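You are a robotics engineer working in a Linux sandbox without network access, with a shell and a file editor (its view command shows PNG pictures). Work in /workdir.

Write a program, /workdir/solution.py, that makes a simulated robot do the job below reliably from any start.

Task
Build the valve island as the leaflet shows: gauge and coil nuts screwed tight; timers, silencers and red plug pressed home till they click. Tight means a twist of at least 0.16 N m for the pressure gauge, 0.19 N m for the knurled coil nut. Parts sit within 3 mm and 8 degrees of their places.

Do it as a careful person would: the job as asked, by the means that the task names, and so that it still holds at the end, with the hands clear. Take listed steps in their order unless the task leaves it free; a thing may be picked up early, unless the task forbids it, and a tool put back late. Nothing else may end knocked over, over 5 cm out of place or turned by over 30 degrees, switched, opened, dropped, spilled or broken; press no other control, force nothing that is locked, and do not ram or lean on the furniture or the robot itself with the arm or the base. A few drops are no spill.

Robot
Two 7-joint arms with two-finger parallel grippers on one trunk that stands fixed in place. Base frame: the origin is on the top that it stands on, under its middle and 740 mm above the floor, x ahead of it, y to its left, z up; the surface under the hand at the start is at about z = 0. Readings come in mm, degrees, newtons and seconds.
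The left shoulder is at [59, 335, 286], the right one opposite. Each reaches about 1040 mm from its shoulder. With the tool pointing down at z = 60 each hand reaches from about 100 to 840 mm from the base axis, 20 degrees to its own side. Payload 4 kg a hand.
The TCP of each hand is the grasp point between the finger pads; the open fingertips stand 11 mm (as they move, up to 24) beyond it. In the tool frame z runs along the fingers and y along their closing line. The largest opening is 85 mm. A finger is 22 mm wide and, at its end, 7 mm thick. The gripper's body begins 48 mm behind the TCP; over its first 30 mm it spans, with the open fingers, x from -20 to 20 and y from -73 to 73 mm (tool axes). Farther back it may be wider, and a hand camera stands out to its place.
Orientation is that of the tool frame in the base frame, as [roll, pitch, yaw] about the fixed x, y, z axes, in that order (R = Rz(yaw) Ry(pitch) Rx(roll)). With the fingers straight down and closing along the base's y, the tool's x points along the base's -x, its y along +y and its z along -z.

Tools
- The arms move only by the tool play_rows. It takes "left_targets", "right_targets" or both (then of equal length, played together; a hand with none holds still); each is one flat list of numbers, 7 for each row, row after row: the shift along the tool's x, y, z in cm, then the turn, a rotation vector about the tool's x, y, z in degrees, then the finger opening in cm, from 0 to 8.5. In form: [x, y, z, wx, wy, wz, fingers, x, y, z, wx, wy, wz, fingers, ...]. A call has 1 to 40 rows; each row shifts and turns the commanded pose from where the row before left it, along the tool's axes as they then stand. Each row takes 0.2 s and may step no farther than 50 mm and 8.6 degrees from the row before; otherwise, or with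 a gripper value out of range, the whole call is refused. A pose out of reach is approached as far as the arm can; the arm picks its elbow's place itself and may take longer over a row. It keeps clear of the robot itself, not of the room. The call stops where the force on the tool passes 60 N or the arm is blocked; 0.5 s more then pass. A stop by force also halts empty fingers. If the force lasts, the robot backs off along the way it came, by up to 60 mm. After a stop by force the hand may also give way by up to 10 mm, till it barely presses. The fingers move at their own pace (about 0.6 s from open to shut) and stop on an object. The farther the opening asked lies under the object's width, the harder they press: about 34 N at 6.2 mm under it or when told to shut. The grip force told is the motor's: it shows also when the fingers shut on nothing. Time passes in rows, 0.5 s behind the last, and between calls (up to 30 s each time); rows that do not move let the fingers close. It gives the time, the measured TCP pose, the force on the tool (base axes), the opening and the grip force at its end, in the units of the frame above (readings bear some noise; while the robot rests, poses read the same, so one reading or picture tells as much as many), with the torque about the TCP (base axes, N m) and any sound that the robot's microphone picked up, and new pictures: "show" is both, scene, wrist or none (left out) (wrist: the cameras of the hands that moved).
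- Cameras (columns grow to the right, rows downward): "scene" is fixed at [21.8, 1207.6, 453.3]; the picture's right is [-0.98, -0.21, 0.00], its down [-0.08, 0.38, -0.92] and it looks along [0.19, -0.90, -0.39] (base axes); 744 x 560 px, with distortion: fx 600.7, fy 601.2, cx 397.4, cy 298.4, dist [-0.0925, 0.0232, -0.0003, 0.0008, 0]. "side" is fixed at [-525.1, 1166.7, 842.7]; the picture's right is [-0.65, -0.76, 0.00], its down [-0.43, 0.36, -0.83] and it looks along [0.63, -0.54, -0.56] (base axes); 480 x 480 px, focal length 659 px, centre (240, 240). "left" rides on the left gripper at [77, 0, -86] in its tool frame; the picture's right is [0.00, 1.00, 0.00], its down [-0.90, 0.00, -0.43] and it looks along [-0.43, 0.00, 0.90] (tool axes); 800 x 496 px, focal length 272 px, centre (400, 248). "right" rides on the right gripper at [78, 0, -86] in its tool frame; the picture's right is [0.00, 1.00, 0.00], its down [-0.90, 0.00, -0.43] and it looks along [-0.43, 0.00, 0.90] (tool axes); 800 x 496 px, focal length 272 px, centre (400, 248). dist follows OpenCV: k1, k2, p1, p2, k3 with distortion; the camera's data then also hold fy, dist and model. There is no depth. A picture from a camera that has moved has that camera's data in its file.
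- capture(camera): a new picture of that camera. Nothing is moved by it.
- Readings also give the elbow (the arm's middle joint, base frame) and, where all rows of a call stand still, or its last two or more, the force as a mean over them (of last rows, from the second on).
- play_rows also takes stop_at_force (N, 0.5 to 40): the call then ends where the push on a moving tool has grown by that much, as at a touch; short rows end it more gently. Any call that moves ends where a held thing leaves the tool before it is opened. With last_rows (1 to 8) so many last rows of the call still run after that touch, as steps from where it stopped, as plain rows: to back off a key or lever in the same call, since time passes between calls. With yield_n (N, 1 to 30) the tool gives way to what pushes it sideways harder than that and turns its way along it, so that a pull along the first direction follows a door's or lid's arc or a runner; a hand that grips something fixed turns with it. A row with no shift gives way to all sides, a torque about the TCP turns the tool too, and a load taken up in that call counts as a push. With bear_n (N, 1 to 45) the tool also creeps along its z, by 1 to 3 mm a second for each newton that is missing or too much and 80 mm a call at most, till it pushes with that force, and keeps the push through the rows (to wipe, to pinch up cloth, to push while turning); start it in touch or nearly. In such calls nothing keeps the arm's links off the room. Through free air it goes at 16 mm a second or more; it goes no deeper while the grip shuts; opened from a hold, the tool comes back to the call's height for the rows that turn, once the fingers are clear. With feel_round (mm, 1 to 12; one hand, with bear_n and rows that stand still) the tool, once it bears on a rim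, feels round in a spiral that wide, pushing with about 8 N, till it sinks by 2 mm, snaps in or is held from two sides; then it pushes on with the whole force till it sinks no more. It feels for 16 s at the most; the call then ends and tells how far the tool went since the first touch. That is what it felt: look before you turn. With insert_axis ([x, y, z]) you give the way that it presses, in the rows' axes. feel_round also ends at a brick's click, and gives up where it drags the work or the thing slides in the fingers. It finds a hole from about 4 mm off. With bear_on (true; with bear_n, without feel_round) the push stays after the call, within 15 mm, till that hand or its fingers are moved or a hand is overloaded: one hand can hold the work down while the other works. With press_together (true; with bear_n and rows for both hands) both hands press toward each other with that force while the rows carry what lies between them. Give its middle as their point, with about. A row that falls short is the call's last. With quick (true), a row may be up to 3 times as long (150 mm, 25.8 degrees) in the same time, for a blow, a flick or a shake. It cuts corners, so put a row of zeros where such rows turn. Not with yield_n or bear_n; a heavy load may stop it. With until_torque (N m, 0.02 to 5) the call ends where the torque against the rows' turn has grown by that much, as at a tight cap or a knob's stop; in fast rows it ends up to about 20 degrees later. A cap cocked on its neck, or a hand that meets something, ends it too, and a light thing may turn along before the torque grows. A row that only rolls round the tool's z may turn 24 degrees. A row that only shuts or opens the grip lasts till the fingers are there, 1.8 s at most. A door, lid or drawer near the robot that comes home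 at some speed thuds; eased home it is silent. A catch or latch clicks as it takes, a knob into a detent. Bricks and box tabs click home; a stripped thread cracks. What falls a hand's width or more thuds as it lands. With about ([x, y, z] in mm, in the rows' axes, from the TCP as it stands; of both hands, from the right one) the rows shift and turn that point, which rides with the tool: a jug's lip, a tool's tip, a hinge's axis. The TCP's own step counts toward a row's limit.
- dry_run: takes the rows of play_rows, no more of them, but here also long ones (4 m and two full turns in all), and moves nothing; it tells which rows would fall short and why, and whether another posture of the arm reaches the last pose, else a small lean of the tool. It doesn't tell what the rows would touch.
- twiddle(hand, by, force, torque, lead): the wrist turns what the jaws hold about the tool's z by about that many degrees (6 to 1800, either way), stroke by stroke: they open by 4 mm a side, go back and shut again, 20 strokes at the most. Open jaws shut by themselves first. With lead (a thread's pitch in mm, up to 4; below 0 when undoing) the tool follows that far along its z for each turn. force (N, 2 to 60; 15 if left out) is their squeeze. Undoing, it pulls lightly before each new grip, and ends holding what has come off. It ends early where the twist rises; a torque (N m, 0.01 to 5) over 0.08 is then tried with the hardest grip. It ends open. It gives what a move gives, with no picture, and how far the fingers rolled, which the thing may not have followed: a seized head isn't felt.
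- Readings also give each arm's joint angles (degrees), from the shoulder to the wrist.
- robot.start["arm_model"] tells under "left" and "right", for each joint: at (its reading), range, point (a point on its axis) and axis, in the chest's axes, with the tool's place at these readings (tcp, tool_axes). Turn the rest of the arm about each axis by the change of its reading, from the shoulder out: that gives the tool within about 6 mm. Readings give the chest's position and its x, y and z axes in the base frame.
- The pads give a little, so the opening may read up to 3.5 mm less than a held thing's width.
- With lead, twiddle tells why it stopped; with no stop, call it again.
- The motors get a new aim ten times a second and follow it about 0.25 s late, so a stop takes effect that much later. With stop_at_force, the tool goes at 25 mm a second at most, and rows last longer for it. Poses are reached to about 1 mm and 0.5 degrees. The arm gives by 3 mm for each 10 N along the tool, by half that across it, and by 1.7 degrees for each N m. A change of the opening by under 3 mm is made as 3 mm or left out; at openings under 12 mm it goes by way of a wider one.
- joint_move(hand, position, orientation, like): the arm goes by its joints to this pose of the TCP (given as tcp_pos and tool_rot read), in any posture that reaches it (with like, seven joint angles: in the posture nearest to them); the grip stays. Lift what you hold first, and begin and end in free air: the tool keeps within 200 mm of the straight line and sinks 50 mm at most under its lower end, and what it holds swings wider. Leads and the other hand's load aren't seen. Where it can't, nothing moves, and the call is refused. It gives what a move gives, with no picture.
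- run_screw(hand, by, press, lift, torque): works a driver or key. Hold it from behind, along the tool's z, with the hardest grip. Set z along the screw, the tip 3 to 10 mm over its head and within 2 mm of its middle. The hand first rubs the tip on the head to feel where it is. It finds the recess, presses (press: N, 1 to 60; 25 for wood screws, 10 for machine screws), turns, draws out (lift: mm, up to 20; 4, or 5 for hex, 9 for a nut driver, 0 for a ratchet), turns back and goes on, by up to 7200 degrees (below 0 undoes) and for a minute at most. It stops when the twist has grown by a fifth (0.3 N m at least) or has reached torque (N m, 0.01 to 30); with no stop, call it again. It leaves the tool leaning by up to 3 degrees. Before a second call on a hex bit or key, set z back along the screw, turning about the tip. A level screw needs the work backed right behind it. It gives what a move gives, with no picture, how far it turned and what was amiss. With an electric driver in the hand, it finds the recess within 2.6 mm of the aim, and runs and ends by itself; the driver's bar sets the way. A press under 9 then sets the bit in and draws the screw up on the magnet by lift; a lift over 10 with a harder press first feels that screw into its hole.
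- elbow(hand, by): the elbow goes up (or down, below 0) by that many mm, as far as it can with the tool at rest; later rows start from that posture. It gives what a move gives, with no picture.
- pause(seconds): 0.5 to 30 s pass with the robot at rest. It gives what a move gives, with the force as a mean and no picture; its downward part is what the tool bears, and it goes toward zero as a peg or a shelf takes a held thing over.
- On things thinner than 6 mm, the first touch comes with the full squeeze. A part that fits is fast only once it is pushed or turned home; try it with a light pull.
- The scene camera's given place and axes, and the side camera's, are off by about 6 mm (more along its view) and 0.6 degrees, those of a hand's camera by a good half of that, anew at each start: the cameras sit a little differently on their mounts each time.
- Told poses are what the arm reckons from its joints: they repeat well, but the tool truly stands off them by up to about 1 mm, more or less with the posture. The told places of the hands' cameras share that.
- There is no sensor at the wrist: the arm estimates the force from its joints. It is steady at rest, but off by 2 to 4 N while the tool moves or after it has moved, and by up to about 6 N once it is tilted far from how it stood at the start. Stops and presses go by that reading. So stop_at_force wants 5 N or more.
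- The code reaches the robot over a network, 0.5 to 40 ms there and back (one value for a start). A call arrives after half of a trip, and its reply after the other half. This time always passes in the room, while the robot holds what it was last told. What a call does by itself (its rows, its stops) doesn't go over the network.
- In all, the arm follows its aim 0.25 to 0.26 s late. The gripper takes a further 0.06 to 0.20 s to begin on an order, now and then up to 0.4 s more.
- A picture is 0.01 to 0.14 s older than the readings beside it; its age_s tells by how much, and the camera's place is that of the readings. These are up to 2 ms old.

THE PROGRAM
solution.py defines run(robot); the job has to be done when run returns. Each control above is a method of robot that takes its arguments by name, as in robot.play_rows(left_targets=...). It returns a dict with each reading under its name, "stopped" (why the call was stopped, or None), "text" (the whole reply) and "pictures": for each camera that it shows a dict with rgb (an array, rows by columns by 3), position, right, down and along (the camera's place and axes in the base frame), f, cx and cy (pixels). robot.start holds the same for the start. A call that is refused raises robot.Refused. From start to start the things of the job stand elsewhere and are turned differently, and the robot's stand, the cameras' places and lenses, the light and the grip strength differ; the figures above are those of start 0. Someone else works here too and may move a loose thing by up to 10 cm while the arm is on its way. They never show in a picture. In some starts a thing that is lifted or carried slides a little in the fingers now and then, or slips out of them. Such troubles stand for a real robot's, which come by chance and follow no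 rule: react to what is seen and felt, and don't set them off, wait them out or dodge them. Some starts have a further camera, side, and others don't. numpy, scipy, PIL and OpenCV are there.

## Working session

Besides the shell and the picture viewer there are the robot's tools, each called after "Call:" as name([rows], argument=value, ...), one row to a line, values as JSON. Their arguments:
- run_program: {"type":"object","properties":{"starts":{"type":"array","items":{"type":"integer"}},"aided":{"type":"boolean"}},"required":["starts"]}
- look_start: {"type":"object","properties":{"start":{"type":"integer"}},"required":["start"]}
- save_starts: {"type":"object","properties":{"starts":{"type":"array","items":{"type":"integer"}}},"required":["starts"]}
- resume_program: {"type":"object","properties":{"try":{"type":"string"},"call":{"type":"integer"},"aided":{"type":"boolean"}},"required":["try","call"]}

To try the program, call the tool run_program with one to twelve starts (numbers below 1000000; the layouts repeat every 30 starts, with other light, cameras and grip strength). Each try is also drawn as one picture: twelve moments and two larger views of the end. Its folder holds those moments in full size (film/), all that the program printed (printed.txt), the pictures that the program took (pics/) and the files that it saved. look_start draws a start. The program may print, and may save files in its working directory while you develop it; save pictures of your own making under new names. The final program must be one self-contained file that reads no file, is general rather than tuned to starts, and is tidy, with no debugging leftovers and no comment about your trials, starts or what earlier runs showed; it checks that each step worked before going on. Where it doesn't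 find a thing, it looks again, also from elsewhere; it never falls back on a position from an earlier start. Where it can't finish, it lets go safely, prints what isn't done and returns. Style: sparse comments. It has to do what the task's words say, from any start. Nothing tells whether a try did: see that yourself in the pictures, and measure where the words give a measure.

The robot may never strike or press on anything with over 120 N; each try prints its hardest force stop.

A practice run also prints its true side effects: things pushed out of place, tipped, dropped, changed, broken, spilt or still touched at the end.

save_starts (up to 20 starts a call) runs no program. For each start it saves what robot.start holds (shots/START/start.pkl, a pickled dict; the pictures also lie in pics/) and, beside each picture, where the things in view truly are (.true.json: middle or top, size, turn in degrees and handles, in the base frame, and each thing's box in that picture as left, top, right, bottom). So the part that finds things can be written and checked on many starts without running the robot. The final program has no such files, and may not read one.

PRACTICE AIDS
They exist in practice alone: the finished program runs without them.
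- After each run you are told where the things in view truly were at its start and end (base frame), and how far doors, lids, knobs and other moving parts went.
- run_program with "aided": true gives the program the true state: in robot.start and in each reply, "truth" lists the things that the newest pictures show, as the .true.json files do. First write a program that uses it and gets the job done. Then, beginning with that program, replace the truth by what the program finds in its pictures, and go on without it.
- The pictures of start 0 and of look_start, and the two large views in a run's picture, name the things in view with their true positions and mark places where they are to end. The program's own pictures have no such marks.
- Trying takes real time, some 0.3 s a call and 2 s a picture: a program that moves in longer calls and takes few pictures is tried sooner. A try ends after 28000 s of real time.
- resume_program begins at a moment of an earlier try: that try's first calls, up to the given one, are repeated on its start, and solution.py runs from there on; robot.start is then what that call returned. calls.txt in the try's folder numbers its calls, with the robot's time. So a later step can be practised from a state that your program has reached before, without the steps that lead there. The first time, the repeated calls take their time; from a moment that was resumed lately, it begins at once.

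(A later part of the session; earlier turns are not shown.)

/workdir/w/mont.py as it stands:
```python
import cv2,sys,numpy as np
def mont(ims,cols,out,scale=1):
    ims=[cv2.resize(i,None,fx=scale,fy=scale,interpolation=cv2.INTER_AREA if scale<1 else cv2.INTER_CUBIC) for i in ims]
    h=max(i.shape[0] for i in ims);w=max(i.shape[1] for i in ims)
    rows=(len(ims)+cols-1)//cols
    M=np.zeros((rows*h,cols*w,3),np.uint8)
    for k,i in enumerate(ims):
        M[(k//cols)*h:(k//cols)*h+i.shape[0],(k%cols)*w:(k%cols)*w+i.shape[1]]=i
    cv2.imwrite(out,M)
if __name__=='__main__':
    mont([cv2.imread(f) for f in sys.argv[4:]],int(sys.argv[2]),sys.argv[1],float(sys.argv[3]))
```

Call:
run_program(starts=[1,2,12,21,27,28], aided=true)

```text
start 1: the program ran to its end; ended at 23 s after 28 calls; force stops 0; side effects: none; picture: runs/006_start1/film.png
truly, at the start (base frame, mm): black solenoid coil middle [109.0, 98.0, 18.0], turned 115.0 degrees; black solenoid coil middle [438.0, 30.0, 18.0], turned 177.0 degrees; black solenoid coil middle [449.0, 136.0, 18.0], turned -104.0 degrees; bronze silencer middle [176.0, 344.0, 8.0], turned -68.0 degrees; bronze silencer middle [148.0, 216.0, 8.0], turned 5.0 degrees; red blanking plug middle [336.0, 220.0, 7.0], turned -124.0 degrees; pressure gauge middle [281.0, 447.0, 20.0], turned 179.0 degrees; knurled coil nut middle [178.0, -87.0, 7.0], turned 107.0 degrees; yellow cycle timer middle [368.0, 150.0, 15.0], turned 57.0 degrees; knurled coil nut middle [325.0, 74.0, 7.0], turned 92.0 degrees; yellow cycle timer middle [212.0, 77.0, 15.0], turned -4.0 degrees; knurled coil nut middle [267.0, 30.0, 7.0], turned 166.0 degrees; yellow cycle timer middle [409.0, 296.0, 15.0], turned -26.0 degrees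; brass thumb nut middle [392.0, -100.0, 7.0], turned 180.0 degrees; brass anvil middle [331.0, -115.0, 8.0], turned -90.0 degrees; blue riser middle [270.0, -132.0, 32.0], turned -90.0 degrees
truly, at the end (base frame, mm): black solenoid coil middle [109.0, 98.0, 18.0], turned 115.0 degrees; black solenoid coil middle [438.0, 30.0, 18.0], turned 177.0 degrees; black solenoid coil middle [449.0, 136.0, 18.0], turned -104.0 degrees; bronze silencer middle [176.0, 344.0, 8.0], turned -68.0 degrees; bronze silencer middle [148.0, 216.0, 8.0], turned 5.0 degrees; red blanking plug middle [336.0, 220.0, 7.0], turned -124.0 degrees; pressure gauge middle [281.0, 447.0, 20.0], turned 179.0 degrees; knurled coil nut middle [178.0, -87.0, 7.0], turned 107.0 degrees; yellow cycle timer middle [368.0, 150.0, 15.0], turned 57.0 degrees; knurled coil nut middle [325.0, 74.0, 7.0], turned 92.0 degrees; yellow cycle timer middle [212.0, 77.0, 15.0], turned -4.0 degrees; knurled coil nut middle [267.0, 30.0, 7.0], turned 166.0 degrees; yellow cycle timer middle [409.0, 296.0, 15.0], turned -26.0 degrees
.2] [-0.2, 0.0, -0.0] F [-0.7, -0.3, -0.5] T [0.22, -0.09, 0.05] w 85.2 q [62, 70, -5, 3, -2, 116, -38] 
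[ 84.  67.   0.   0. 113.  40.]
v3 t 12.8 p [145.6, 336.2, 265.8] err [0.0, 0.0, 0.0] [0.0, 0.0, 0.0] F [-0.2, 0.6, -1.4] T [0.15, -0.08, 0.05] w 85.2 q [82, 65, -1, 5, 1, 111, -40] 
[ 78.  11. 100.   0.  69. -40.]
v4 t 13.6 p [146.1, 335.1, 267.5] err [0.0, 0.0, 0.0] [0.0, 0.0, 0.0] F [-0.4, 1.0, -0.1] T [0.07, -0.1, -0.03] w 85.2 q [82, 64, -2, 6, 1, 110, -40] 
[78. 41. 74.  0. 65. 93.]
v5 t 14.5 p [155.1, 332.3, 251.4] err [0.0, 0.0, 0.0] [0.0, 0.0, 0.0] F [0.3, 0.5, -0.7] T [-0.1, 0.07, -0.02] w 85.2 q [81, 60, -1, 17, 1, 103, -49] 
[75. 52. 58.  0. 85.  0.]
v6 t 15.2 p [154.9, 332.4, 251.3] err [0.0, 0.0, 0.0] [0.0, 0.0, 0.0] F [0.2, 0.5, -0.7] T [-0.12, 0.07, -0.02] w 85.2 q [81, 60, -1, 17, 1, 103, -49] 
[ 71.  41.  74.   0.  65. -93.]
v7 t 16.5 p [177.9, 320.5, 234.8] err [0.0, 0.0, 0.0] [0.0, 0.0, 0.0] F [0.4, 1.0, -0.7] T [-0.17, 0.01, -0.01] w 85.2 q [78, 56, -5, 29, 3, 95, -21] 
still t 17.2 p [177.6, 320.2, 234.8] err [-0.3, -0.3, 0.0] [-0.0, -0.0, -0.1] F [1.1, 1.0, -0.7] T [-0.19, 0.13, -0.02] w 85.2 q [78, 56, -5, 30, 3, 95, -21] 
still t 18.1 p [177.6, 320.3, 234.7] err [-0.3, -0.2, -0.1] [-0.0, -0.0, -0.1] F [1.1, 1.0, -0.6] T [-0.18, 0.13, 0.0] w 85.2 q [78, 56, -5, 30, 3, 95, -21] 
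[0.3, 0, 0] t 18.9 p [177.6, 320.3, 234.7] err [-0.6, -0.2, -0.1] [-0.0, -0.0, -0.1] F [1.1, 1.0, -0.7] T [-0.18, 0.15, -0.02] w 85.2 q [78, 56, -5, 30, 3, 95, -21] 
[0.3, 0, 0] t 19.6 p [178.9, 320.4, 234.5] err [0.4, -0.1, -0.3] [-0.0, -0.0, -0.1] F [0.7, 0.1, -0.9] T [-0.06, 0.09, -0.03] w 85.2 q [78, 56, -5, 29, 3, 95, -21] 
[0.5, 0, 0] t 20.2 p [178.8, 320.4, 234.4] err [-0.2, -0.1, -0.4] [-0.0, -0.0, -0.1] F [0.7, 0.1, -0.9] T [-0.07, 0.09, -0.02] w 85.2 q [78, 56, -5, 30, 3, 95, -21] 
[0, 1, 0] t 21.0 p [178.6, 321.3, 234.5] err [-0.4, -0.2, -0.3] [0.1, -0.1, -0.1] F [0.3, 0.5, -0.9] T [-0.14, -0.04, 0.0] w 85.2 q [78, 56, -5, 29, 3, 95, -21] 
[0, 0, -2] t 21.7 p [179.5, 321.4, 231.8] err [0.5, -0.1, -1.0] [-0.0, -0.0, -0.1] F [0.3, 1.3, 0.7] T [-0.26, -0.02, 0.06] w 85.2 q [78, 57, -5, 29, 3, 95, -21] 
[-5, 0, 0] t 22.4 p [177.4, 321.0, 232.1] err [3.4, -0.5, -0.7] [-0.0, -0.0, -0.1] F [0.6, 2.6, -0.2] T [-0.33, 0.06, 0.06] w 85.2 q [78, 56, -5, 30, 3, 94, -21] 
[0, 20, 0] t 23.1 p [176.8, 341.0, 232.0] err [2.8, -0.5, -0.8] [-0.0, -0.0, -0.1] F [0.1, 1.6, -1.1] T [-0.12, -0.13, 0.08] w 85.2 q [79, 63, -4, 15, 3, 102, -21] 
real 34.221338987350464

start 2: the program ran to its end; ended at 39 s after 28 calls; force stops 0; side effects: none; picture: runs/006_start2/film.png
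truly, at the start (base frame, mm): black solenoid coil middle [264.0, 320.0, 18.0], turned -18.0 degrees; black solenoid coil middle [424.0, 329.0, 18.0], turned 3.0 degrees; black solenoid coil middle [401.0, 621.0, 18.0], turned 132.0 degrees; bronze silencer middle [336.0, 785.0, 8.0], turned 168.0 degrees; bronze silencer middle [412.0, 447.0, 8.0], turned 33.0 degrees; red blanking plug middle [478.0, 635.0, 7.0], turned 121.0 degrees; pressure gauge middle [143.0, 611.0, 19.0], turned 119.0 degrees; knurled coil nut middle [392.0, 410.0, 7.0], turned 102.0 degrees; yellow cycle timer middle [187.0, 689.0, 15.0], turned 18.0 degrees; knurled coil nut middle [294.0, 403.0, 7.0], turned -110.0 degrees; yellow cycle timer middle [385.0, 541.0, 15.0], turned 175.0 degrees; knurled coil nut middle [114.0, 504.0, 7.0], turned -122.0 degrees; yellow cycle timer middle [218.0, 396.0, 15.0], turned -40.0 degrees; large red gauge cup middle [392.0, 116.0, 38.0], turned -90.0 degrees; grey console deck middle [393.0, -40.0, 5.0], turned -90.0 degrees; leaflet middle [614.0, -40.0, 133.0], turned -90.0 degrees
truly, at the end (base frame, mm): black solenoid coil middle [264.0, 320.0, 18.0], turned -18.0 degrees; black solenoid coil middle [424.0, 329.0, 18.0], turned 3.0 degrees; black solenoid coil middle [401.0, 621.0, 18.0], turned 132.0 degrees; bronze silencer middle [336.0, 785.0, 8.0], turned 168.0 degrees; bronze silencer middle [412.0, 447.0, 8.0], turned 33.0 degrees; red blanking plug middle [478.0, 635.0, 7.0], turned 121.0 degrees; pressure gauge middle [143.0, 611.0, 19.0], turned 119.0 degrees; knurled coil nut middle [392.0, 410.0, 7.0], turned 102.0 degrees; yellow cycle timer middle [187.0, 689.0, 15.0], turned 18.0 degrees; knurled coil nut middle [294.0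, 403.0, 7.0], turned -110.0 degrees; yellow cycle timer middle [385.0, 541.0, 15.0], turned 175.0 degrees; knurled coil nut middle [114.0, 504.0, 7.0], turned -122.0 degrees; yellow cycle timer middle [218.0, 396.0, 15.0], turned -40.0 degrees; leaflet middle [614.0, 565.0, 133.0], turned -90.0 degrees; brass anvil middle [331.0, 235.0, 8.0], turned -90.0 degrees; brass thumb nut middle [392.0, 250.0, 7.0], turned 180.0 degrees
0.23, -0.13] w 85.1 q [-50, 43, -20, 52, 18, 96, 26] 
[72. 14. 96.  0. 70. 40.]
v3 t 19.4 p [183.8, 708.8, 276.4] err [0.6, 0.1, -0.4] [-0.1, 0.1, 0.0] F [0.9, 1.6, 0.3] T [-0.16, 0.11, 0.31] w 85.1 q [-85, 15, -17, 95, 5, 70, 36] 
[ 24. -23. 129.   0.  74. -41.]
v4 t 21.8 p [185.3, 387.0, 275.9] err [0.1, 0.0, -0.9] [0.0, -0.2, 0.0] F [-1.9, 1.3, 3.2] T [-0.27, -0.19, 0.06] w 85.1 q [-74, -28, -25, 129, -12, 77, -11] 
[ 56.  12. 124.   0.  44.  96.]
v5 t 25.1 p [231.2, 583.0, 159.3] err [-0.0, 0.0, -0.4] [0.0, -0.0, 0.1] F [-2.0, 0.2, 1.0] T [-0.1, -0.36, 0.08] w 85.1 q [-73, 14, -20, 124, 6, 44, 89] 
[ 50.  23. 116.   0.  56.  -0.]
v6 t 28.1 p [249.2, 551.6, 136.6] err [0.3, 0.1, -0.6] [0.1, 0.1, -0.1] F [-0.5, 1.5, 0.9] T [-0.29, -0.05, 0.21] w 85.1 q [-49, 23, 1, 116, 0, 56, 1] 
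[ 43.  12. 124.   0.  44. -96.]
v7 t 31.8 p [282.5, 539.3, 159.2] err [-0.3, 0.3, -0.5] [-0.1, -0.0, -0.0] F [-1.4, 3.1, 0.9] T [-0.6, -0.29, 0.11] w 85.1 q [-26, 12, 21, 125, -7, 44, -88] 
still t 32.6 p [282.6, 539.3, 159.3] err [-0.2, 0.3, -0.4] [-0.1, -0.0, -0.0] F [-1.4, 3.1, 0.8] T [-0.61, -0.28, 0.1] w 85.1 q [-26, 12, 21, 125, -7, 44, -88] 
still t 33.5 p [282.6, 539.3, 159.2] err [-0.2, 0.3, -0.5] [-0.1, -0.0, -0.0] F [-1.4, 3.1, 0.8] T [-0.6, -0.28, 0.11] w 85.1 q [-26, 12, 21, 125, -7, 44, -88] 
[0.3, 0, 0] t 34.3 p [282.6, 539.3, 159.2] err [-0.5, 0.3, -0.5] [-0.1, -0.0, -0.1] F [-1.4, 3.0, 0.8] T [-0.59, -0.29, 0.11] w 85.1 q [-26, 12, 21, 125, -7, 44, -88] 
[0.3, 0, 0] t 35.0 p [282.6, 539.3, 159.2] err [-0.8, 0.3, -0.5] [-0.1, -0.0, -0.0] F [-1.4, 3.1, 0.8] T [-0.6, -0.29, 0.12] w 85.1 q [-26, 12, 21, 125, -7, 44, -88] 
[0.5, 0, 0] t 35.8 p [283.6, 539.4, 159.2] err [-0.3, 0.4, -0.5] [-0.1, -0.0, -0.1] F [-2.2, 2.4, 1.2] T [-0.45, -0.44, -0.01] w 85.1 q [-26, 12, 21, 125, -7, 44, -88] 
[0, 1, 0] t 36.5 p [283.3, 540.2, 159.1] err [-0.6, 0.2, -0.6] [-0.1, -0.0, -0.0] F [-2.1, 3.5, 2.0] T [-0.64, -0.37, 0.01] w 85.1 q [-26, 13, 21, 125, -7, 44, -88] 
[0, 0, -2] t 37.2 p [283.4, 540.2, 156.6] err [-0.5, 0.2, -1.1] [-0.1, -0.0, -0.1] F [-0.8, 2.7, 0.6] T [-0.32, -0.15, 0.01] w 85.1 q [-26, 13, 21, 125, -7, 43, -88] 
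[-5, 0, 0] t 38.0 p [279.1, 540.1, 156.8] err [0.2, 0.1, -0.9] [-0.2, -0.1, -0.0] F [-1.0, 1.9, -0.4] T [-0.31, -0.21, 0.11] w 85.1 q [-26, 12, 21, 125, -7, 43, -87] 
[0, 20, 0] t 38.7 p [278.7, 559.8, 157.1] err [-0.2, -0.2, -0.6] [-0.3, -0.0, -0.0] F [-1.4, 1.7, 1.0] T [-0.22, -0.3, 0.02] w 85.1 q [-31, 14, 19, 123, -7, 44, -85] 
real 49.91838836669922

start 12: the program ran to its end; ended at 36 s after 28 calls; force stops 0; side effects: none; picture: runs/006_start12/film.png
truly, at the start (base frame, mm): black solenoid coil middle [33.0, 604.0, 18.0], turned -74.0 degrees; black solenoid coil middle [350.0, 488.0, 18.0], turned -75.0 degrees; black solenoid coil middle [48.0, 488.0, 18.0], turned -149.0 degrees; bronze silencer middle [184.0, 395.0, 8.0], turned 140.0 degrees; bronze silencer middle [420.0, 470.0, 8.0], turned 79.0 degrees; red blanking plug middle [129.0, 669.0, 7.0], turned -108.0 degrees; pressure gauge middle [371.0, 602.0, 19.0], turned 89.0 degrees; knurled coil nut middle [348.0, 367.0, 7.0], turned 144.0 degrees; yellow cycle timer middle [227.0, 331.0, 15.0], turned -99.0 degrees; knurled coil nut middle [149.0, 328.0, 7.0], turned -101.0 degrees; yellow cycle timer middle [410.0, 362.0, 15.0], turned -74.0 degrees; knurled coil nut middle [5.0, 240.0, 7.0], turned 106.0 degrees; yellow cycle timer middle [399.0, 554.0, 15.0], turned 31.0 degrees; large red gauge cup middle [342.0, 66.0, 38.0], turned -90.0 degrees; datum ball middle [342.0, 138.0, 22.0], turned 180.0 degrees; brass anvil middle [281.0, 115.0, 8.0], turned -90.0 degrees
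truly, at the end (base frame, mm): black solenoid coil middle [33.0, 604.0, 18.0], turned -74.0 degrees; black solenoid coil middle [350.0, 488.0, 18.0], turned -75.0 degrees; black solenoid coil middle [48.0, 488.0, 18.0], turned -149.0 degrees; bronze silencer middle [184.0, 395.0, 8.0], turned 140.0 degrees; bronze silencer middle [420.0, 470.0, 8.0], turned 79.0 degrees; red blanking plug middle [129.0, 669.0, 7.0], turned -108.0 degrees; pressure gauge middle [371.0, 602.0, 19.0], turned 89.0 degrees; knurled coil nut middle [348.0, 367.0, 7.0], turned 144.0 degrees; yellow cycle timer middle [227.0, 331.0, 15.0], turned -99.0 degrees; knurled coil nut middle [149.0, 328.0, 7.0], turned -101.0 degrees; yellow cycle timer middle [410.0, 362.0, 15.0], turned -74.0 degrees; knurled coil nut middle [5.0, 240.0, 7.0], turned 106.0 degrees; yellow cycle timer middle [399.0, 554.0, 15.0], turned 31.0 degrees; leaflet middle [564.0, 515.0, 133.0], turned -90.0 degrees; brass anvil middle [281.0, 185.0, 8.0], turned -90.0 degrees; brass thumb nut middle [342.0, 200.0, 7.0], turned 180.0 degrees
[0.1, 0.08, -0.01] w 85.2 q [-30, 31, 20, 72, -4, 86, 40] 
[ 77.   6. 106.   0.  68.  40.]
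v3 t 18.0 p [132.5, 658.2, 278.5] err [-1.0, -0.1, 1.7] [0.2, -0.1, 0.1] F [1.6, -0.8, 0.4] T [0.09, 0.26, -0.09] w 85.2 q [-49, 6, 32, 107, -3, 68, 45] 
[  6. -34. 133.   0.  81. -42.]
v4 t 20.3 p [141.3, 344.3, 280.5] err [0.0, 0.0, 0.0] [0.0, 0.0, 0.0] F [1.2, 0.2, 0.2] T [0.03, 0.18, 0.07] w 85.2 q [-30, -33, -7, 132, -4, 81, -23] 
[ 59.   4. 135.   0.  41.  98.]
v5 t 23.6 p [181.4, 532.6, 159.9] err [0.7, 0.3, 0.2] [-0.2, -0.1, -0.1] F [0.0, -2.2, 0.3] T [0.34, -0.09, 0.06] w 85.2 q [-22, 4, 40, 136, -4, 42, 104] 
[ 51.  16. 128.  -0.  51.  -0.]
v6 t 26.6 p [200.1, 500.8, 137.7] err [0.9, -0.6, 0.5] [0.2, 0.1, 0.0] F [0.0, -0.1, 0.4] T [-0.19, 0.03, 0.0] w 85.2 q [-10, 20, 51, 129, -16, 54, 22] 
[ 43.   4. 135.   0.  41. -98.]
v7 t 29.6 p [234.0, 489.6, 160.1] err [0.7, -0.1, 0.4] [0.0, -0.0, -0.1] F [-0.4, -0.5, -1.0] T [0.12, -0.03, -0.06] w 85.2 q [33, 16, 92, 136, -23, 46, -66] 
still t 30.4 p [233.9, 489.3, 160.1] err [0.6, -0.4, 0.4] [0.0, -0.0, -0.2] F [-0.4, -1.1, -1.0] T [0.18, 0.01, -0.09] w 85.2 q [33, 16, 92, 136, -23, 46, -66] 
still t 31.3 p [233.9, 489.3, 160.1] err [0.6, -0.4, 0.4] [0.0, -0.0, -0.2] F [-0.7, -1.1, -0.9] T [0.17, -0.03, -0.08] w 85.2 q [33, 16, 92, 136, -23, 46, -66] 
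[0.3, 0, 0] t 32.0 p [233.9, 489.3, 160.1] err [0.3, -0.4, 0.4] [0.0, -0.0, -0.2] F [-0.4, -1.0, -0.8] T [0.17, 0.01, -0.1] w 85.2 q [33, 16, 92, 136, -23, 46, -66] 
[0.3, 0, 0] t 32.7 p [233.9, 489.3, 160.1] err [0.0, -0.4, 0.4] [0.0, -0.0, -0.2] F [-0.4, -1.0, -0.8] T [0.15, -0.02, -0.09] w 85.2 q [33, 16, 92, 136, -23, 46, -66] 
[0.5, 0, 0] t 33.4 p [234.8, 489.6, 160.0] err [0.4, -0.1, 0.3] [0.0, -0.0, -0.1] F [-0.8, -1.3, -0.9] T [0.26, -0.04, -0.01] w 85.2 q [33, 16, 92, 136, -23, 46, -66] 
[0, 1, 0] t 34.1 p [234.8, 489.6, 160.0] err [0.4, -1.1, 0.3] [0.0, -0.0, -0.2] F [-0.9, -1.4, -1.1] T [0.26, -0.05, -0.03] w 85.2 q [33, 16, 92, 136, -23, 46, -66] 
[0, 0, -2] t 34.9 p [234.8, 489.7, 158.0] err [0.4, -1.0, 0.3] [-0.1, 0.1, -0.1] F [-1.5, -0.6, 0.0] T [0.19, -0.19, 0.01] w 85.2 q [32, 16, 91, 137, -23, 46, -65] 
[-5, 0, 0] t 35.6 p [230.3, 490.3, 158.1] err [0.9, -0.4, 0.4] [-0.1, -0.1, -0.2] F [1.3, -0.7, 0.0] T [0.07, 0.33, 0.05] w 85.2 q [32, 16, 92, 137, -23, 46, -65] 
[0, 20, 0] t 36.3 p [229.9, 510.1, 157.5] err [0.5, -0.6, -0.2] [-0.1, -0.0, -0.2] F [0.4, -1.0, 0.2] T [0.13, -0.19, 0.1] w 85.2 q [23, 17, 86, 135, -24, 46, -61] 
real 46.99369263648987

start 21: the program ran to its end; ended at 37 s after 28 calls; force stops 0; side effects: none; picture: runs/006_start21/film.png
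truly, at the start (base frame, mm): black solenoid coil middle [424.0, 648.0, 18.0], turned 151.0 degrees; black solenoid coil middle [52.0, 677.0, 18.0], turned 2.0 degrees; black solenoid coil middle [357.0, 536.0, 18.0], turned 141.0 degrees; bronze silencer middle [243.0, 812.0, 8.0], turned -21.0 degrees; bronze silencer middle [326.0, 405.0, 8.0], turned -3.0 degrees; red blanking plug middle [273.0, 678.0, 11.0], turned 13.0 degrees; pressure gauge middle [447.0, 563.0, 19.0], turned -110.0 degrees; knurled coil nut middle [200.0, 418.0, 7.0], turned -64.0 degrees; yellow cycle timer middle [97.0, 523.0, 15.0], turned 167.0 degrees; knurled coil nut middle [221.0, 302.0, 7.0], turned -91.0 degrees; yellow cycle timer middle [434.0, 450.0, 15.0], turned 46.0 degrees; knurled coil nut middle [282.0, 417.0, 7.0], turned -179.0 degrees; yellow cycle timer middle [426.0, 312.0, 15.0], turned 83.0 degrees; leaflet middle [598.0, 548.0, 133.0], turned -92.0 degrees; large red gauge cup middle [392.0, 116.0, 38.0], turned -90.0 degrees; leaflet middle [614.0, -40.0, 133.0], turned -90.0 degrees
truly, at the end (base frame, mm): black solenoid coil middle [424.0, 648.0, 18.0], turned 151.0 degrees; black solenoid coil middle [52.0, 677.0, 18.0], turned 2.0 degrees; black solenoid coil middle [357.0, 536.0, 18.0], turned 141.0 degrees; bronze silencer middle [243.0, 812.0, 8.0], turned -21.0 degrees; bronze silencer middle [326.0, 405.0, 8.0], turned -3.0 degrees; red blanking plug middle [273.0, 678.0, 11.0], turned 13.0 degrees; pressure gauge middle [447.0, 563.0, 19.0], turned -110.0 degrees; knurled coil nut middle [200.0, 418.0, 7.0], turned -64.0 degrees; yellow cycle timer middle [97.0, 523.0, 15.0], turned 167.0 degrees; knurled coil nut middle [221.0, 302.0, 7.0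], turned -91.0 degrees; yellow cycle timer middle [434.0, 450.0, 15.0], turned 46.0 degrees; knurled coil nut middle [282.0, 417.0, 7.0], turned -179.0 degrees; yellow cycle timer middle [426.0, 312.0, 15.0], turned 83.0 degrees; leaflet middle [598.0, 548.0, 133.0], turned -92.0 degrees; brass anvil middle [331.0, 235.0, 8.0], turned -90.0 degrees; brass thumb nut middle [392.0, 250.0, 7.0], turned -180.0 degrees
3, -0.2, 0.6] T [-0.06, -0.08, 0.11] w 85.2 q [-37, 42, 10, 53, -1, 94, 38] 
[72. 14. 96.  0. 70. 40.]
v3 t 18.2 p [183.5, 708.2, 277.0] err [0.3, -0.5, 0.2] [-0.1, 0.1, 0.0] F [-0.6, 0.8, 1.7] T [-0.05, 0.02, 0.16] w 85.2 q [-58, 14, 18, 96, -4, 70, 45] 
[ 24. -23. 129.   0.  74. -41.]
v4 t 20.3 p [185.6, 386.3, 276.4] err [0.4, -0.7, -0.4] [0.4, 0.1, 0.0] F [-0.5, 1.0, 1.5] T [-0.21, 0.2, 0.11] w 85.2 q [-36, -23, -7, 129, -2, 74, -35] 
[ 56.  12. 124.   0.  44.  96.]
v5 t 24.4 p [231.4, 582.9, 159.6] err [0.2, -0.1, -0.1] [0.1, -0.1, -0.0] F [-1.1, -0.2, 0.5] T [-0.04, -0.31, 0.1] w 85.2 q [-41, 12, 18, 125, -5, 44, 103] 
[ 50.  23. 116.   0.  56.  -0.]
v6 t 27.3 p [249.4, 551.0, 136.3] err [0.5, -0.5, -0.9] [-0.1, -0.1, 0.1] F [0.4, 1.1, 1.3] T [-0.29, 0.09, 0.17] w 85.2 q [-24, 26, 35, 117, -14, 58, 18] 
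[ 43.  12. 124.   0.  44. -96.]
v7 t 30.2 p [283.1, 538.6, 159.3] err [0.3, -0.4, -0.4] [0.3, 0.0, 0.1] F [-0.9, -0.6, 1.1] T [0.01, -0.16, 0.03] w 85.2 q [7, 19, 63, 126, -23, 47, -69] 
still t 31.0 p [283.1, 538.6, 159.1] err [0.3, -0.4, -0.6] [0.2, 0.1, -0.0] F [-0.9, -0.7, 1.1] T [0.01, -0.17, 0.03] w 85.2 q [7, 19, 63, 126, -22, 47, -69] 
still t 31.9 p [283.1, 538.6, 159.1] err [0.3, -0.4, -0.6] [0.2, 0.1, -0.1] F [-0.8, -0.8, 1.1] T [0.03, -0.16, 0.04] w 85.2 q [7, 19, 63, 126, -22, 47, -69] 
[0.3, 0, 0] t 32.6 p [283.1, 538.6, 159.1] err [0.0, -0.4, -0.6] [0.2, 0.1, -0.1] F [-0.8, -0.8, 1.1] T [0.02, -0.16, 0.03] w 85.2 q [7, 19, 63, 126, -22, 47, -69] 
[0.3, 0, 0] t 33.3 p [283.1, 538.6, 159.1] err [-0.3, -0.4, -0.6] [0.2, 0.1, -0.1] F [-0.9, -0.7, 1.0] T [0.01, -0.16, 0.04] w 85.2 q [7, 19, 63, 126, -22, 47, -69] 
[0.5, 0, 0] t 34.0 p [284.1, 538.9, 159.2] err [0.2, -0.1, -0.5] [0.2, 0.1, -0.1] F [-0.4, -0.1, 1.8] T [-0.15, -0.1, 0.01] w 85.2 q [7, 19, 63, 126, -23, 48, -69] 
[0, 1, 0] t 34.7 p [283.8, 539.7, 159.1] err [-0.1, -0.3, -0.6] [0.2, 0.1, -0.0] F [-0.5, 0.5, 2.0] T [-0.2, -0.2, 0.03] w 85.2 q [6, 19, 63, 126, -23, 48, -69] 
[0, 0, -2] t 35.4 p [283.9, 539.6, 156.8] err [0.0, -0.4, -0.9] [0.2, 0.1, -0.0] F [-1.0, -0.4, 2.0] T [-0.03, -0.26, 0.09] w 85.2 q [6, 19, 62, 126, -23, 47, -69] 
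[-5, 0, 0] t 36.1 p [279.2, 539.8, 157.2] err [0.3, -0.2, -0.5] [0.3, 0.0, -0.1] F [-0.2, 0.4, 0.5] T [0.05, -0.13, 0.06] w 85.2 q [6, 19, 63, 126, -23, 47, -68] 
[0, 20, 0] t 36.8 p [279.3, 559.9, 157.0] err [0.4, -0.1, -0.7] [0.1, 0.2, -0.1] F [0.0, 0.6, 0.9] T [-0.28, -0.14, -0.05] w 85.2 q [1, 21, 61, 124, -24, 48, -64] 
real 46.080350160598755

start 27: the program ran to its end; ended at 38 s after 28 calls; force stops 0; side effects: none; picture: runs/006_start27/film.png
truly, at the start (base frame, mm): black solenoid coil middle [299.0, 658.0, 18.0], turned 54.0 degrees; black solenoid coil middle [96.0, 445.0, 18.0], turned 43.0 degrees; black solenoid coil middle [-39.0, 397.0, 18.0], turned -46.0 degrees; bronze silencer middle [309.0, 554.0, 8.0], turned 36.0 degrees; bronze silencer middle [28.0, 736.0, 8.0], turned -71.0 degrees; red blanking plug middle [117.0, 776.0, 7.0], turned -15.0 degrees; pressure gauge middle [41.0, 600.0, 19.0], turned -92.0 degrees; knurled coil nut middle [187.0, 354.0, 7.0], turned -109.0 degrees; yellow cycle timer middle [350.0, 466.0, 15.0], turned -180.0 degrees; knurled coil nut middle [260.0, 349.0, 7.0], turned -52.0 degrees; yellow cycle timer middle [319.0, 342.0, 15.0], turned -35.0 degrees; knurled coil nut middle [191.0, 288.0, 7.0], turned 148.0 degrees; yellow cycle timer middle [369.0, 636.0, 15.0], turned 95.0 degrees; leaflet middle [514.0, 565.0, 133.0], turned -90.0 degrees; leaflet middle [514.0, -40.0, 133.0], turned -90.0 degrees; large red gauge cup middle [292.0, 116.0, 38.0], turned -90.0 degrees
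truly, at the end (base frame, mm): black solenoid coil middle [299.0, 658.0, 18.0], turned 54.0 degrees; black solenoid coil middle [96.0, 445.0, 18.0], turned 43.0 degrees; black solenoid coil middle [-39.0, 397.0, 18.0], turned -46.0 degrees; bronze silencer middle [309.0, 554.0, 8.0], turned 36.0 degrees; bronze silencer middle [28.0, 736.0, 8.0], turned -71.0 degrees; red blanking plug middle [117.0, 776.0, 7.0], turned -15.0 degrees; pressure gauge middle [41.0, 600.0, 19.0], turned -92.0 degrees; knurled coil nut middle [187.0, 354.0, 7.0], turned -109.0 degrees; yellow cycle timer middle [350.0, 466.0, 15.0], turned -180.0 degrees; knurled coil nut middle [260.0, 349.0, 7.0], turned -52.0 degrees; yellow cycle timer middle [319.0, 342.0, 15.0], turned -35.0 degrees; knurled coil nut middle [191.0, 288.0, 7.0], turned 148.0 degrees; yellow cycle timer middle [369.0, 636.0, 15.0], turned 95.0 degrees; leaflet middle [514.0, 565.0, 133.0], turned -90.0 degrees; leaflet middle [353.0, -725.0, 133.0], turned -90.0 degrees; brass thumb nut middle [292.0, 250.0, 7.0], turned 180.0 degrees
.3] T [-0.17, -0.11, 0.09] w 85.3 q [-54, 32, -7, 69, 9, 87, 29] 
[86. 12. 99.  0. 69. 40.]
v3 t 18.5 p [84.6, 706.2, 277.8] err [0.7, -1.6, 1.0] [0.0, -0.1, 0.2] F [1.2, 1.2, 1.1] T [-0.14, 0.26, 0.08] w 85.3 q [-84, 11, 3, 99, -1, 69, 41] 
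[ 64. -36. 133.   0.  83. -43.]
v4 t 20.6 p [95.6, 402.5, 285.0] err [0.0, 0.0, 0.0] [0.0, 0.0, 0.0] F [-0.8, 0.8, 0.6] T [-0.08, -0.09, 0.21] w 85.3 q [-87, -34, -8, 131, -4, 83, -21] 
[ 75.   6. 132.   0.  42.  98.]
v5 t 25.1 p [124.7, 574.8, 159.2] err [-1.1, 0.7, -0.5] [0.1, 0.2, 0.1] F [-0.4, 1.0, 1.7] T [-0.1, -0.02, 0.07] w 85.3 q [-63, 6, 13, 133, -2, 42, 100] 
[ 67.  18. 125.   0.  52.  -0.]
v6 t 28.1 p [151.4, 550.5, 137.1] err [-0.8, 1.0, -0.1] [-0.1, -0.2, 0.3] F [-1.5, 2.7, 1.5] T [-0.29, -0.05, 0.14] w 85.3 q [-50, 18, 23, 126, -8, 53, 10] 
[ 60.   6. 132.   0.  42. -98.]
v7 t 31.0 p [187.2, 549.1, 159.4] err [-1.0, 1.2, -0.3] [-0.1, -0.3, 0.2] F [-1.8, 1.4, -0.7] T [-0.25, -0.33, 0.02] w 85.3 q [-24, 6, 40, 133, -7, 42, -88] 
still t 31.8 p [187.2, 549.1, 159.5] err [-1.0, 1.2, -0.2] [-0.2, -0.2, 0.1] F [-1.8, 1.4, -0.7] T [-0.24, -0.34, 0.01] w 85.3 q [-24, 6, 40, 133, -7, 42, -88] 
still t 32.7 p [187.2, 549.1, 159.4] err [-1.0, 1.2, -0.3] [-0.2, -0.2, 0.1] F [-1.8, 1.3, -0.7] T [-0.25, -0.34, 0.02] w 85.3 q [-24, 6, 40, 133, -7, 42, -88] 
[0.3, 0, 0] t 33.4 p [187.2, 549.0, 159.5] err [-1.3, 1.1, -0.2] [-0.2, -0.2, 0.1] F [-1.7, 1.3, -0.6] T [-0.23, -0.33, 0.02] w 85.3 q [-24, 6, 40, 133, -7, 42, -88] 
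[0.3, 0, 0] t 34.1 p [188.3, 548.7, 159.5] err [-0.5, 0.8, -0.2] [-0.2, -0.2, -0.0] F [-1.6, 1.2, -0.3] T [-0.19, -0.26, 0.0] w 85.3 q [-24, 6, 40, 133, -7, 42, -88] 
[0.5, 0, 0] t 34.8 p [188.6, 549.4, 159.3] err [-0.7, 1.5, -0.4] [-0.2, -0.2, 0.1] F [-1.2, 1.2, -1.0] T [-0.23, -0.18, 0.08] w 85.3 q [-24, 7, 40, 133, -7, 42, -88] 
[0, 1, 0] t 35.5 p [188.6, 549.4, 159.3] err [-0.7, 0.5, -0.4] [-0.2, -0.2, 0.1] F [-1.3, 1.2, -1.0] T [-0.25, -0.19, 0.08] w 85.3 q [-24, 7, 40, 133, -7, 42, -88] 
[0, 0, -2] t 36.2 p [188.8, 550.1, 157.7] err [-0.5, 1.2, -0.0] [-0.2, -0.2, 0.1] F [-1.2, 1.1, 0.4] T [-0.16, -0.21, 0.08] w 85.3 q [-24, 7, 40, 133, -7, 42, -88] 
[-5, 0, 0] t 37.0 p [183.5, 550.4, 157.7] err [-0.8, 1.5, -0.0] [-0.2, -0.4, 0.1] F [-0.4, 1.1, 0.3] T [-0.05, -0.11, 0.05] w 85.3 q [-25, 7, 40, 134, -7, 42, -87] 
[0, 20, 0] t 37.7 p [182.9, 570.1, 157.2] err [-1.4, 1.2, -0.5] [-0.3, -0.2, -0.0] F [-0.9, -0.3, 0.1] T [0.09, -0.09, 0.13] w 85.3 q [-28, 9, 41, 131, -10, 42, -82] 
real 51.7075936794281

start 28: the program ran to its end; ended at 23 s after 28 calls; force stops 0; side effects: none; picture: runs/006_start28/film.png
truly, at the start (base frame, mm): black solenoid coil middle [114.0, 235.0, 18.0], turned -48.0 degrees; black solenoid coil middle [349.0, 262.0, 18.0], turned 165.0 degrees; black solenoid coil middle [360.0, 443.0, 18.0], turned 108.0 degrees; bronze silencer middle [287.0, 458.0, 8.0], turned -74.0 degrees; bronze silencer middle [241.0, 435.0, 8.0], turned -22.0 degrees; red blanking plug middle [423.0, 245.0, 7.0], turned 12.0 degrees; pressure gauge middle [301.0, 341.0, 20.0], turned 1.0 degrees; knurled coil nut middle [97.0, 63.0, 7.0], turned 14.0 degrees; yellow cycle timer middle [357.0, 114.0, 15.0], turned -169.0 degrees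; knurled coil nut middle [136.0, 110.0, 7.0], turned 76.0 degrees; yellow cycle timer middle [416.0, 109.0, 15.0], turned -4.0 degrees; knurled coil nut middle [338.0, 178.0, 7.0], turned -46.0 degrees; yellow cycle timer middle [214.0, 13.0, 15.0], turned -5.0 degrees; leaflet middle [559.0, 231.0, 133.0], turned -89.0 degrees; brass thumb nut middle [342.0, -100.0, 7.0], turned 180.0 degrees; brass anvil middle [281.0, -115.0, 8.0], turned -90.0 degrees
truly, at the end (base frame, mm): black solenoid coil middle [114.0, 235.0, 18.0], turned -48.0 degrees; black solenoid coil middle [349.0, 262.0, 18.0], turned 165.0 degrees; black solenoid coil middle [360.0, 443.0, 18.0], turned 108.0 degrees; bronze silencer middle [287.0, 458.0, 8.0], turned -74.0 degrees; bronze silencer middle [241.0, 435.0, 8.0], turned -22.0 degrees; red blanking plug middle [423.0, 245.0, 7.0], turned 12.0 degrees; pressure gauge middle [301.0, 341.0, 20.0], turned 1.0 degrees; knurled coil nut middle [97.0, 63.0, 7.0], turned 14.0 degrees; yellow cycle timer middle [357.0, 114.0, 15.0], turned -169.0 degrees; knurled coil nut middle [136.0, 110.0, 7.0], turned 76.0 degrees; yellow cycle timer middle [416.0, 109.0, 15.0], turned -4.0 degrees; knurled coil nut middle [338.0, 178.0, 7.0], turned -46.0 degrees; yellow cycle timer middle [214.0, 13.0, 15.0], turned -5.0 degrees; leaflet middle [559.0, 231.0, 133.0], turned -89.0 degrees
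.1, -0.3] [-0.1, -0.4, 0.2] F [-0.4, 0.7, -0.3] T [-0.24, -0.17, -0.02] w 85.2 q [62, 70, -4, 2, -2, 116, -38] 
[ 84.  67.   0.   0. 113.  40.]
v3 t 12.6 p [143.0, 337.8, 266.6] err [0.0, 0.0, 0.0] [0.0, 0.0, 0.0] F [0.1, 1.7, -0.7] T [-0.3, -0.11, -0.19] w 85.2 q [83, 66, 0, 3, 0, 112, -40] 
[ 78.  11. 100.   0.  69. -40.]
v4 t 13.4 p [142.2, 337.3, 266.7] err [0.0, 0.0, 0.0] [0.0, 0.0, 0.0] F [0.2, 2.4, -1.1] T [-0.62, 0.04, -0.11] w 85.2 q [83, 65, 0, 3, 0, 112, -40] 
[78. 41. 74.  0. 65. 93.]
v5 t 14.3 p [149.7, 336.9, 256.9] err [0.0, 0.0, 0.0] [0.0, 0.0, 0.0] F [-0.7, 0.6, -2.0] T [-0.26, -0.15, 0.15] w 85.2 q [82, 63, 0, 10, 0, 107, -46] 
[75. 52. 58.  0. 85.  0.]
v6 t 15.1 p [149.6, 337.1, 257.2] err [0.0, 0.0, 0.0] [0.0, 0.0, 0.0] F [-0.7, 0.6, -2.0] T [-0.26, -0.13, 0.15] w 85.2 q [82, 63, 0, 10, 0, 107, -46] 
[ 71.  41.  74.   0.  65. -93.]
v7 t 16.5 p [170.3, 330.1, 242.8] err [0.0, 0.0, 0.0] [0.0, 0.0, 0.0] F [-1.3, -0.7, -1.2] T [-0.02, -0.28, -0.13] w 85.2 q [80, 59, -2, 23, 2, 99, -22] 
still t 17.2 p [170.2, 330.0, 243.3] err [-0.1, -0.1, 0.5] [0.1, -0.1, -0.1] F [-1.3, -0.7, -1.1] T [-0.05, -0.3, -0.06] w 85.2 q [80, 59, -2, 23, 2, 99, -22] 
still t 18.2 p [170.2, 330.0, 243.1] err [-0.1, -0.1, 0.3] [0.1, -0.1, -0.1] F [-1.3, -0.7, -1.2] T [-0.05, -0.3, -0.07] w 85.2 q [80, 59, -2, 23, 2, 99, -22] 
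[0.3, 0, 0] t 18.9 p [171.7, 330.3, 243.0] err [1.1, 0.2, 0.2] [0.1, -0.1, -0.1] F [-1.4, -1.2, -1.2] T [0.01, -0.24, 0.02] w 85.2 q [80, 59, -2, 22, 2, 99, -22] 
[0.3, 0, 0] t 19.6 p [171.5, 330.3, 243.0] err [0.6, 0.2, 0.2] [0.0, -0.0, -0.1] F [-1.5, -1.2, -1.2] T [0.01, -0.27, 0.01] w 85.2 q [80, 59, -2, 22, 2, 99, -22] 
[0.5, 0, 0] t 20.4 p [171.6, 330.3, 243.1] err [0.2, 0.2, 0.3] [0.1, -0.1, -0.1] F [-1.5, -1.1, -1.2] T [-0.01, -0.27, 0.01] w 85.2 q [80, 59, -2, 22, 2, 99, -22] 
[0, 1, 0] t 21.1 p [172.2, 331.2, 243.1] err [0.8, 0.1, 0.3] [0.0, -0.0, -0.1] F [-1.4, -1.9, -0.4] T [0.09, -0.32, -0.01] w 85.2 q [80, 59, -2, 22, 2, 99, -22] 
[0, 0, -2] t 21.8 p [172.1, 331.4, 241.0] err [0.7, 0.3, 0.2] [0.1, -0.1, -0.1] F [-1.2, -1.5, -0.2] T [0.12, -0.08, -0.06] w 85.2 q [80, 59, -2, 22, 2, 99, -22] 
[-5, 0, 0] t 22.5 p [170.3, 331.3, 241.3] err [3.9, 0.2, 0.5] [0.1, -0.1, -0.1] F [-0.8, -0.9, -0.7] T [0.16, -0.17, -0.14] w 85.2 q [80, 59, -2, 22, 2, 99, -22] 
[0, 20, 0] t 23.4 p [170.6, 346.6, 240.6] err [0.0, 0.0, 0.0] [0.0, 0.0, 0.0] F [-0.5, -0.7, -0.4] T [-0.01, -0.06, 0.05] w 85.2 q [81, 68, -1, 2, 1, 110, -22] 
real 37.50011944770813
```

```bash
cd /workdir; ls runs; tail -qn1 runs/*/printed.txt | grep real
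```

```text
003_start0
004_start0
005_start0
006_start1
006_start12
006_start2
006_start21
006_start27
006_start28
real 34.221338987350464
real 46.99369263648987
real 49.91838836669922
real 46.080350160598755
real 51.7075936794281
real 37.50011944770813
```

```bash
cd /workdir
python3 - <<'E'
import cv2,pickle,numpy as np,glob
import sys; sys.path.insert(0,'w')
from mont import mont
ims=[pickle.load(open(f'runs/006_start{s}/v{i}.pkl','rb'))['pic']['rgb'][::-1,::-1,::-1] for s,i in [(12,0),(12,2),(12,3),(12,4),(21,5),(27,6)]]
mont(ims,2,'w/a.png',1)
E
```

```text
(no output)
```

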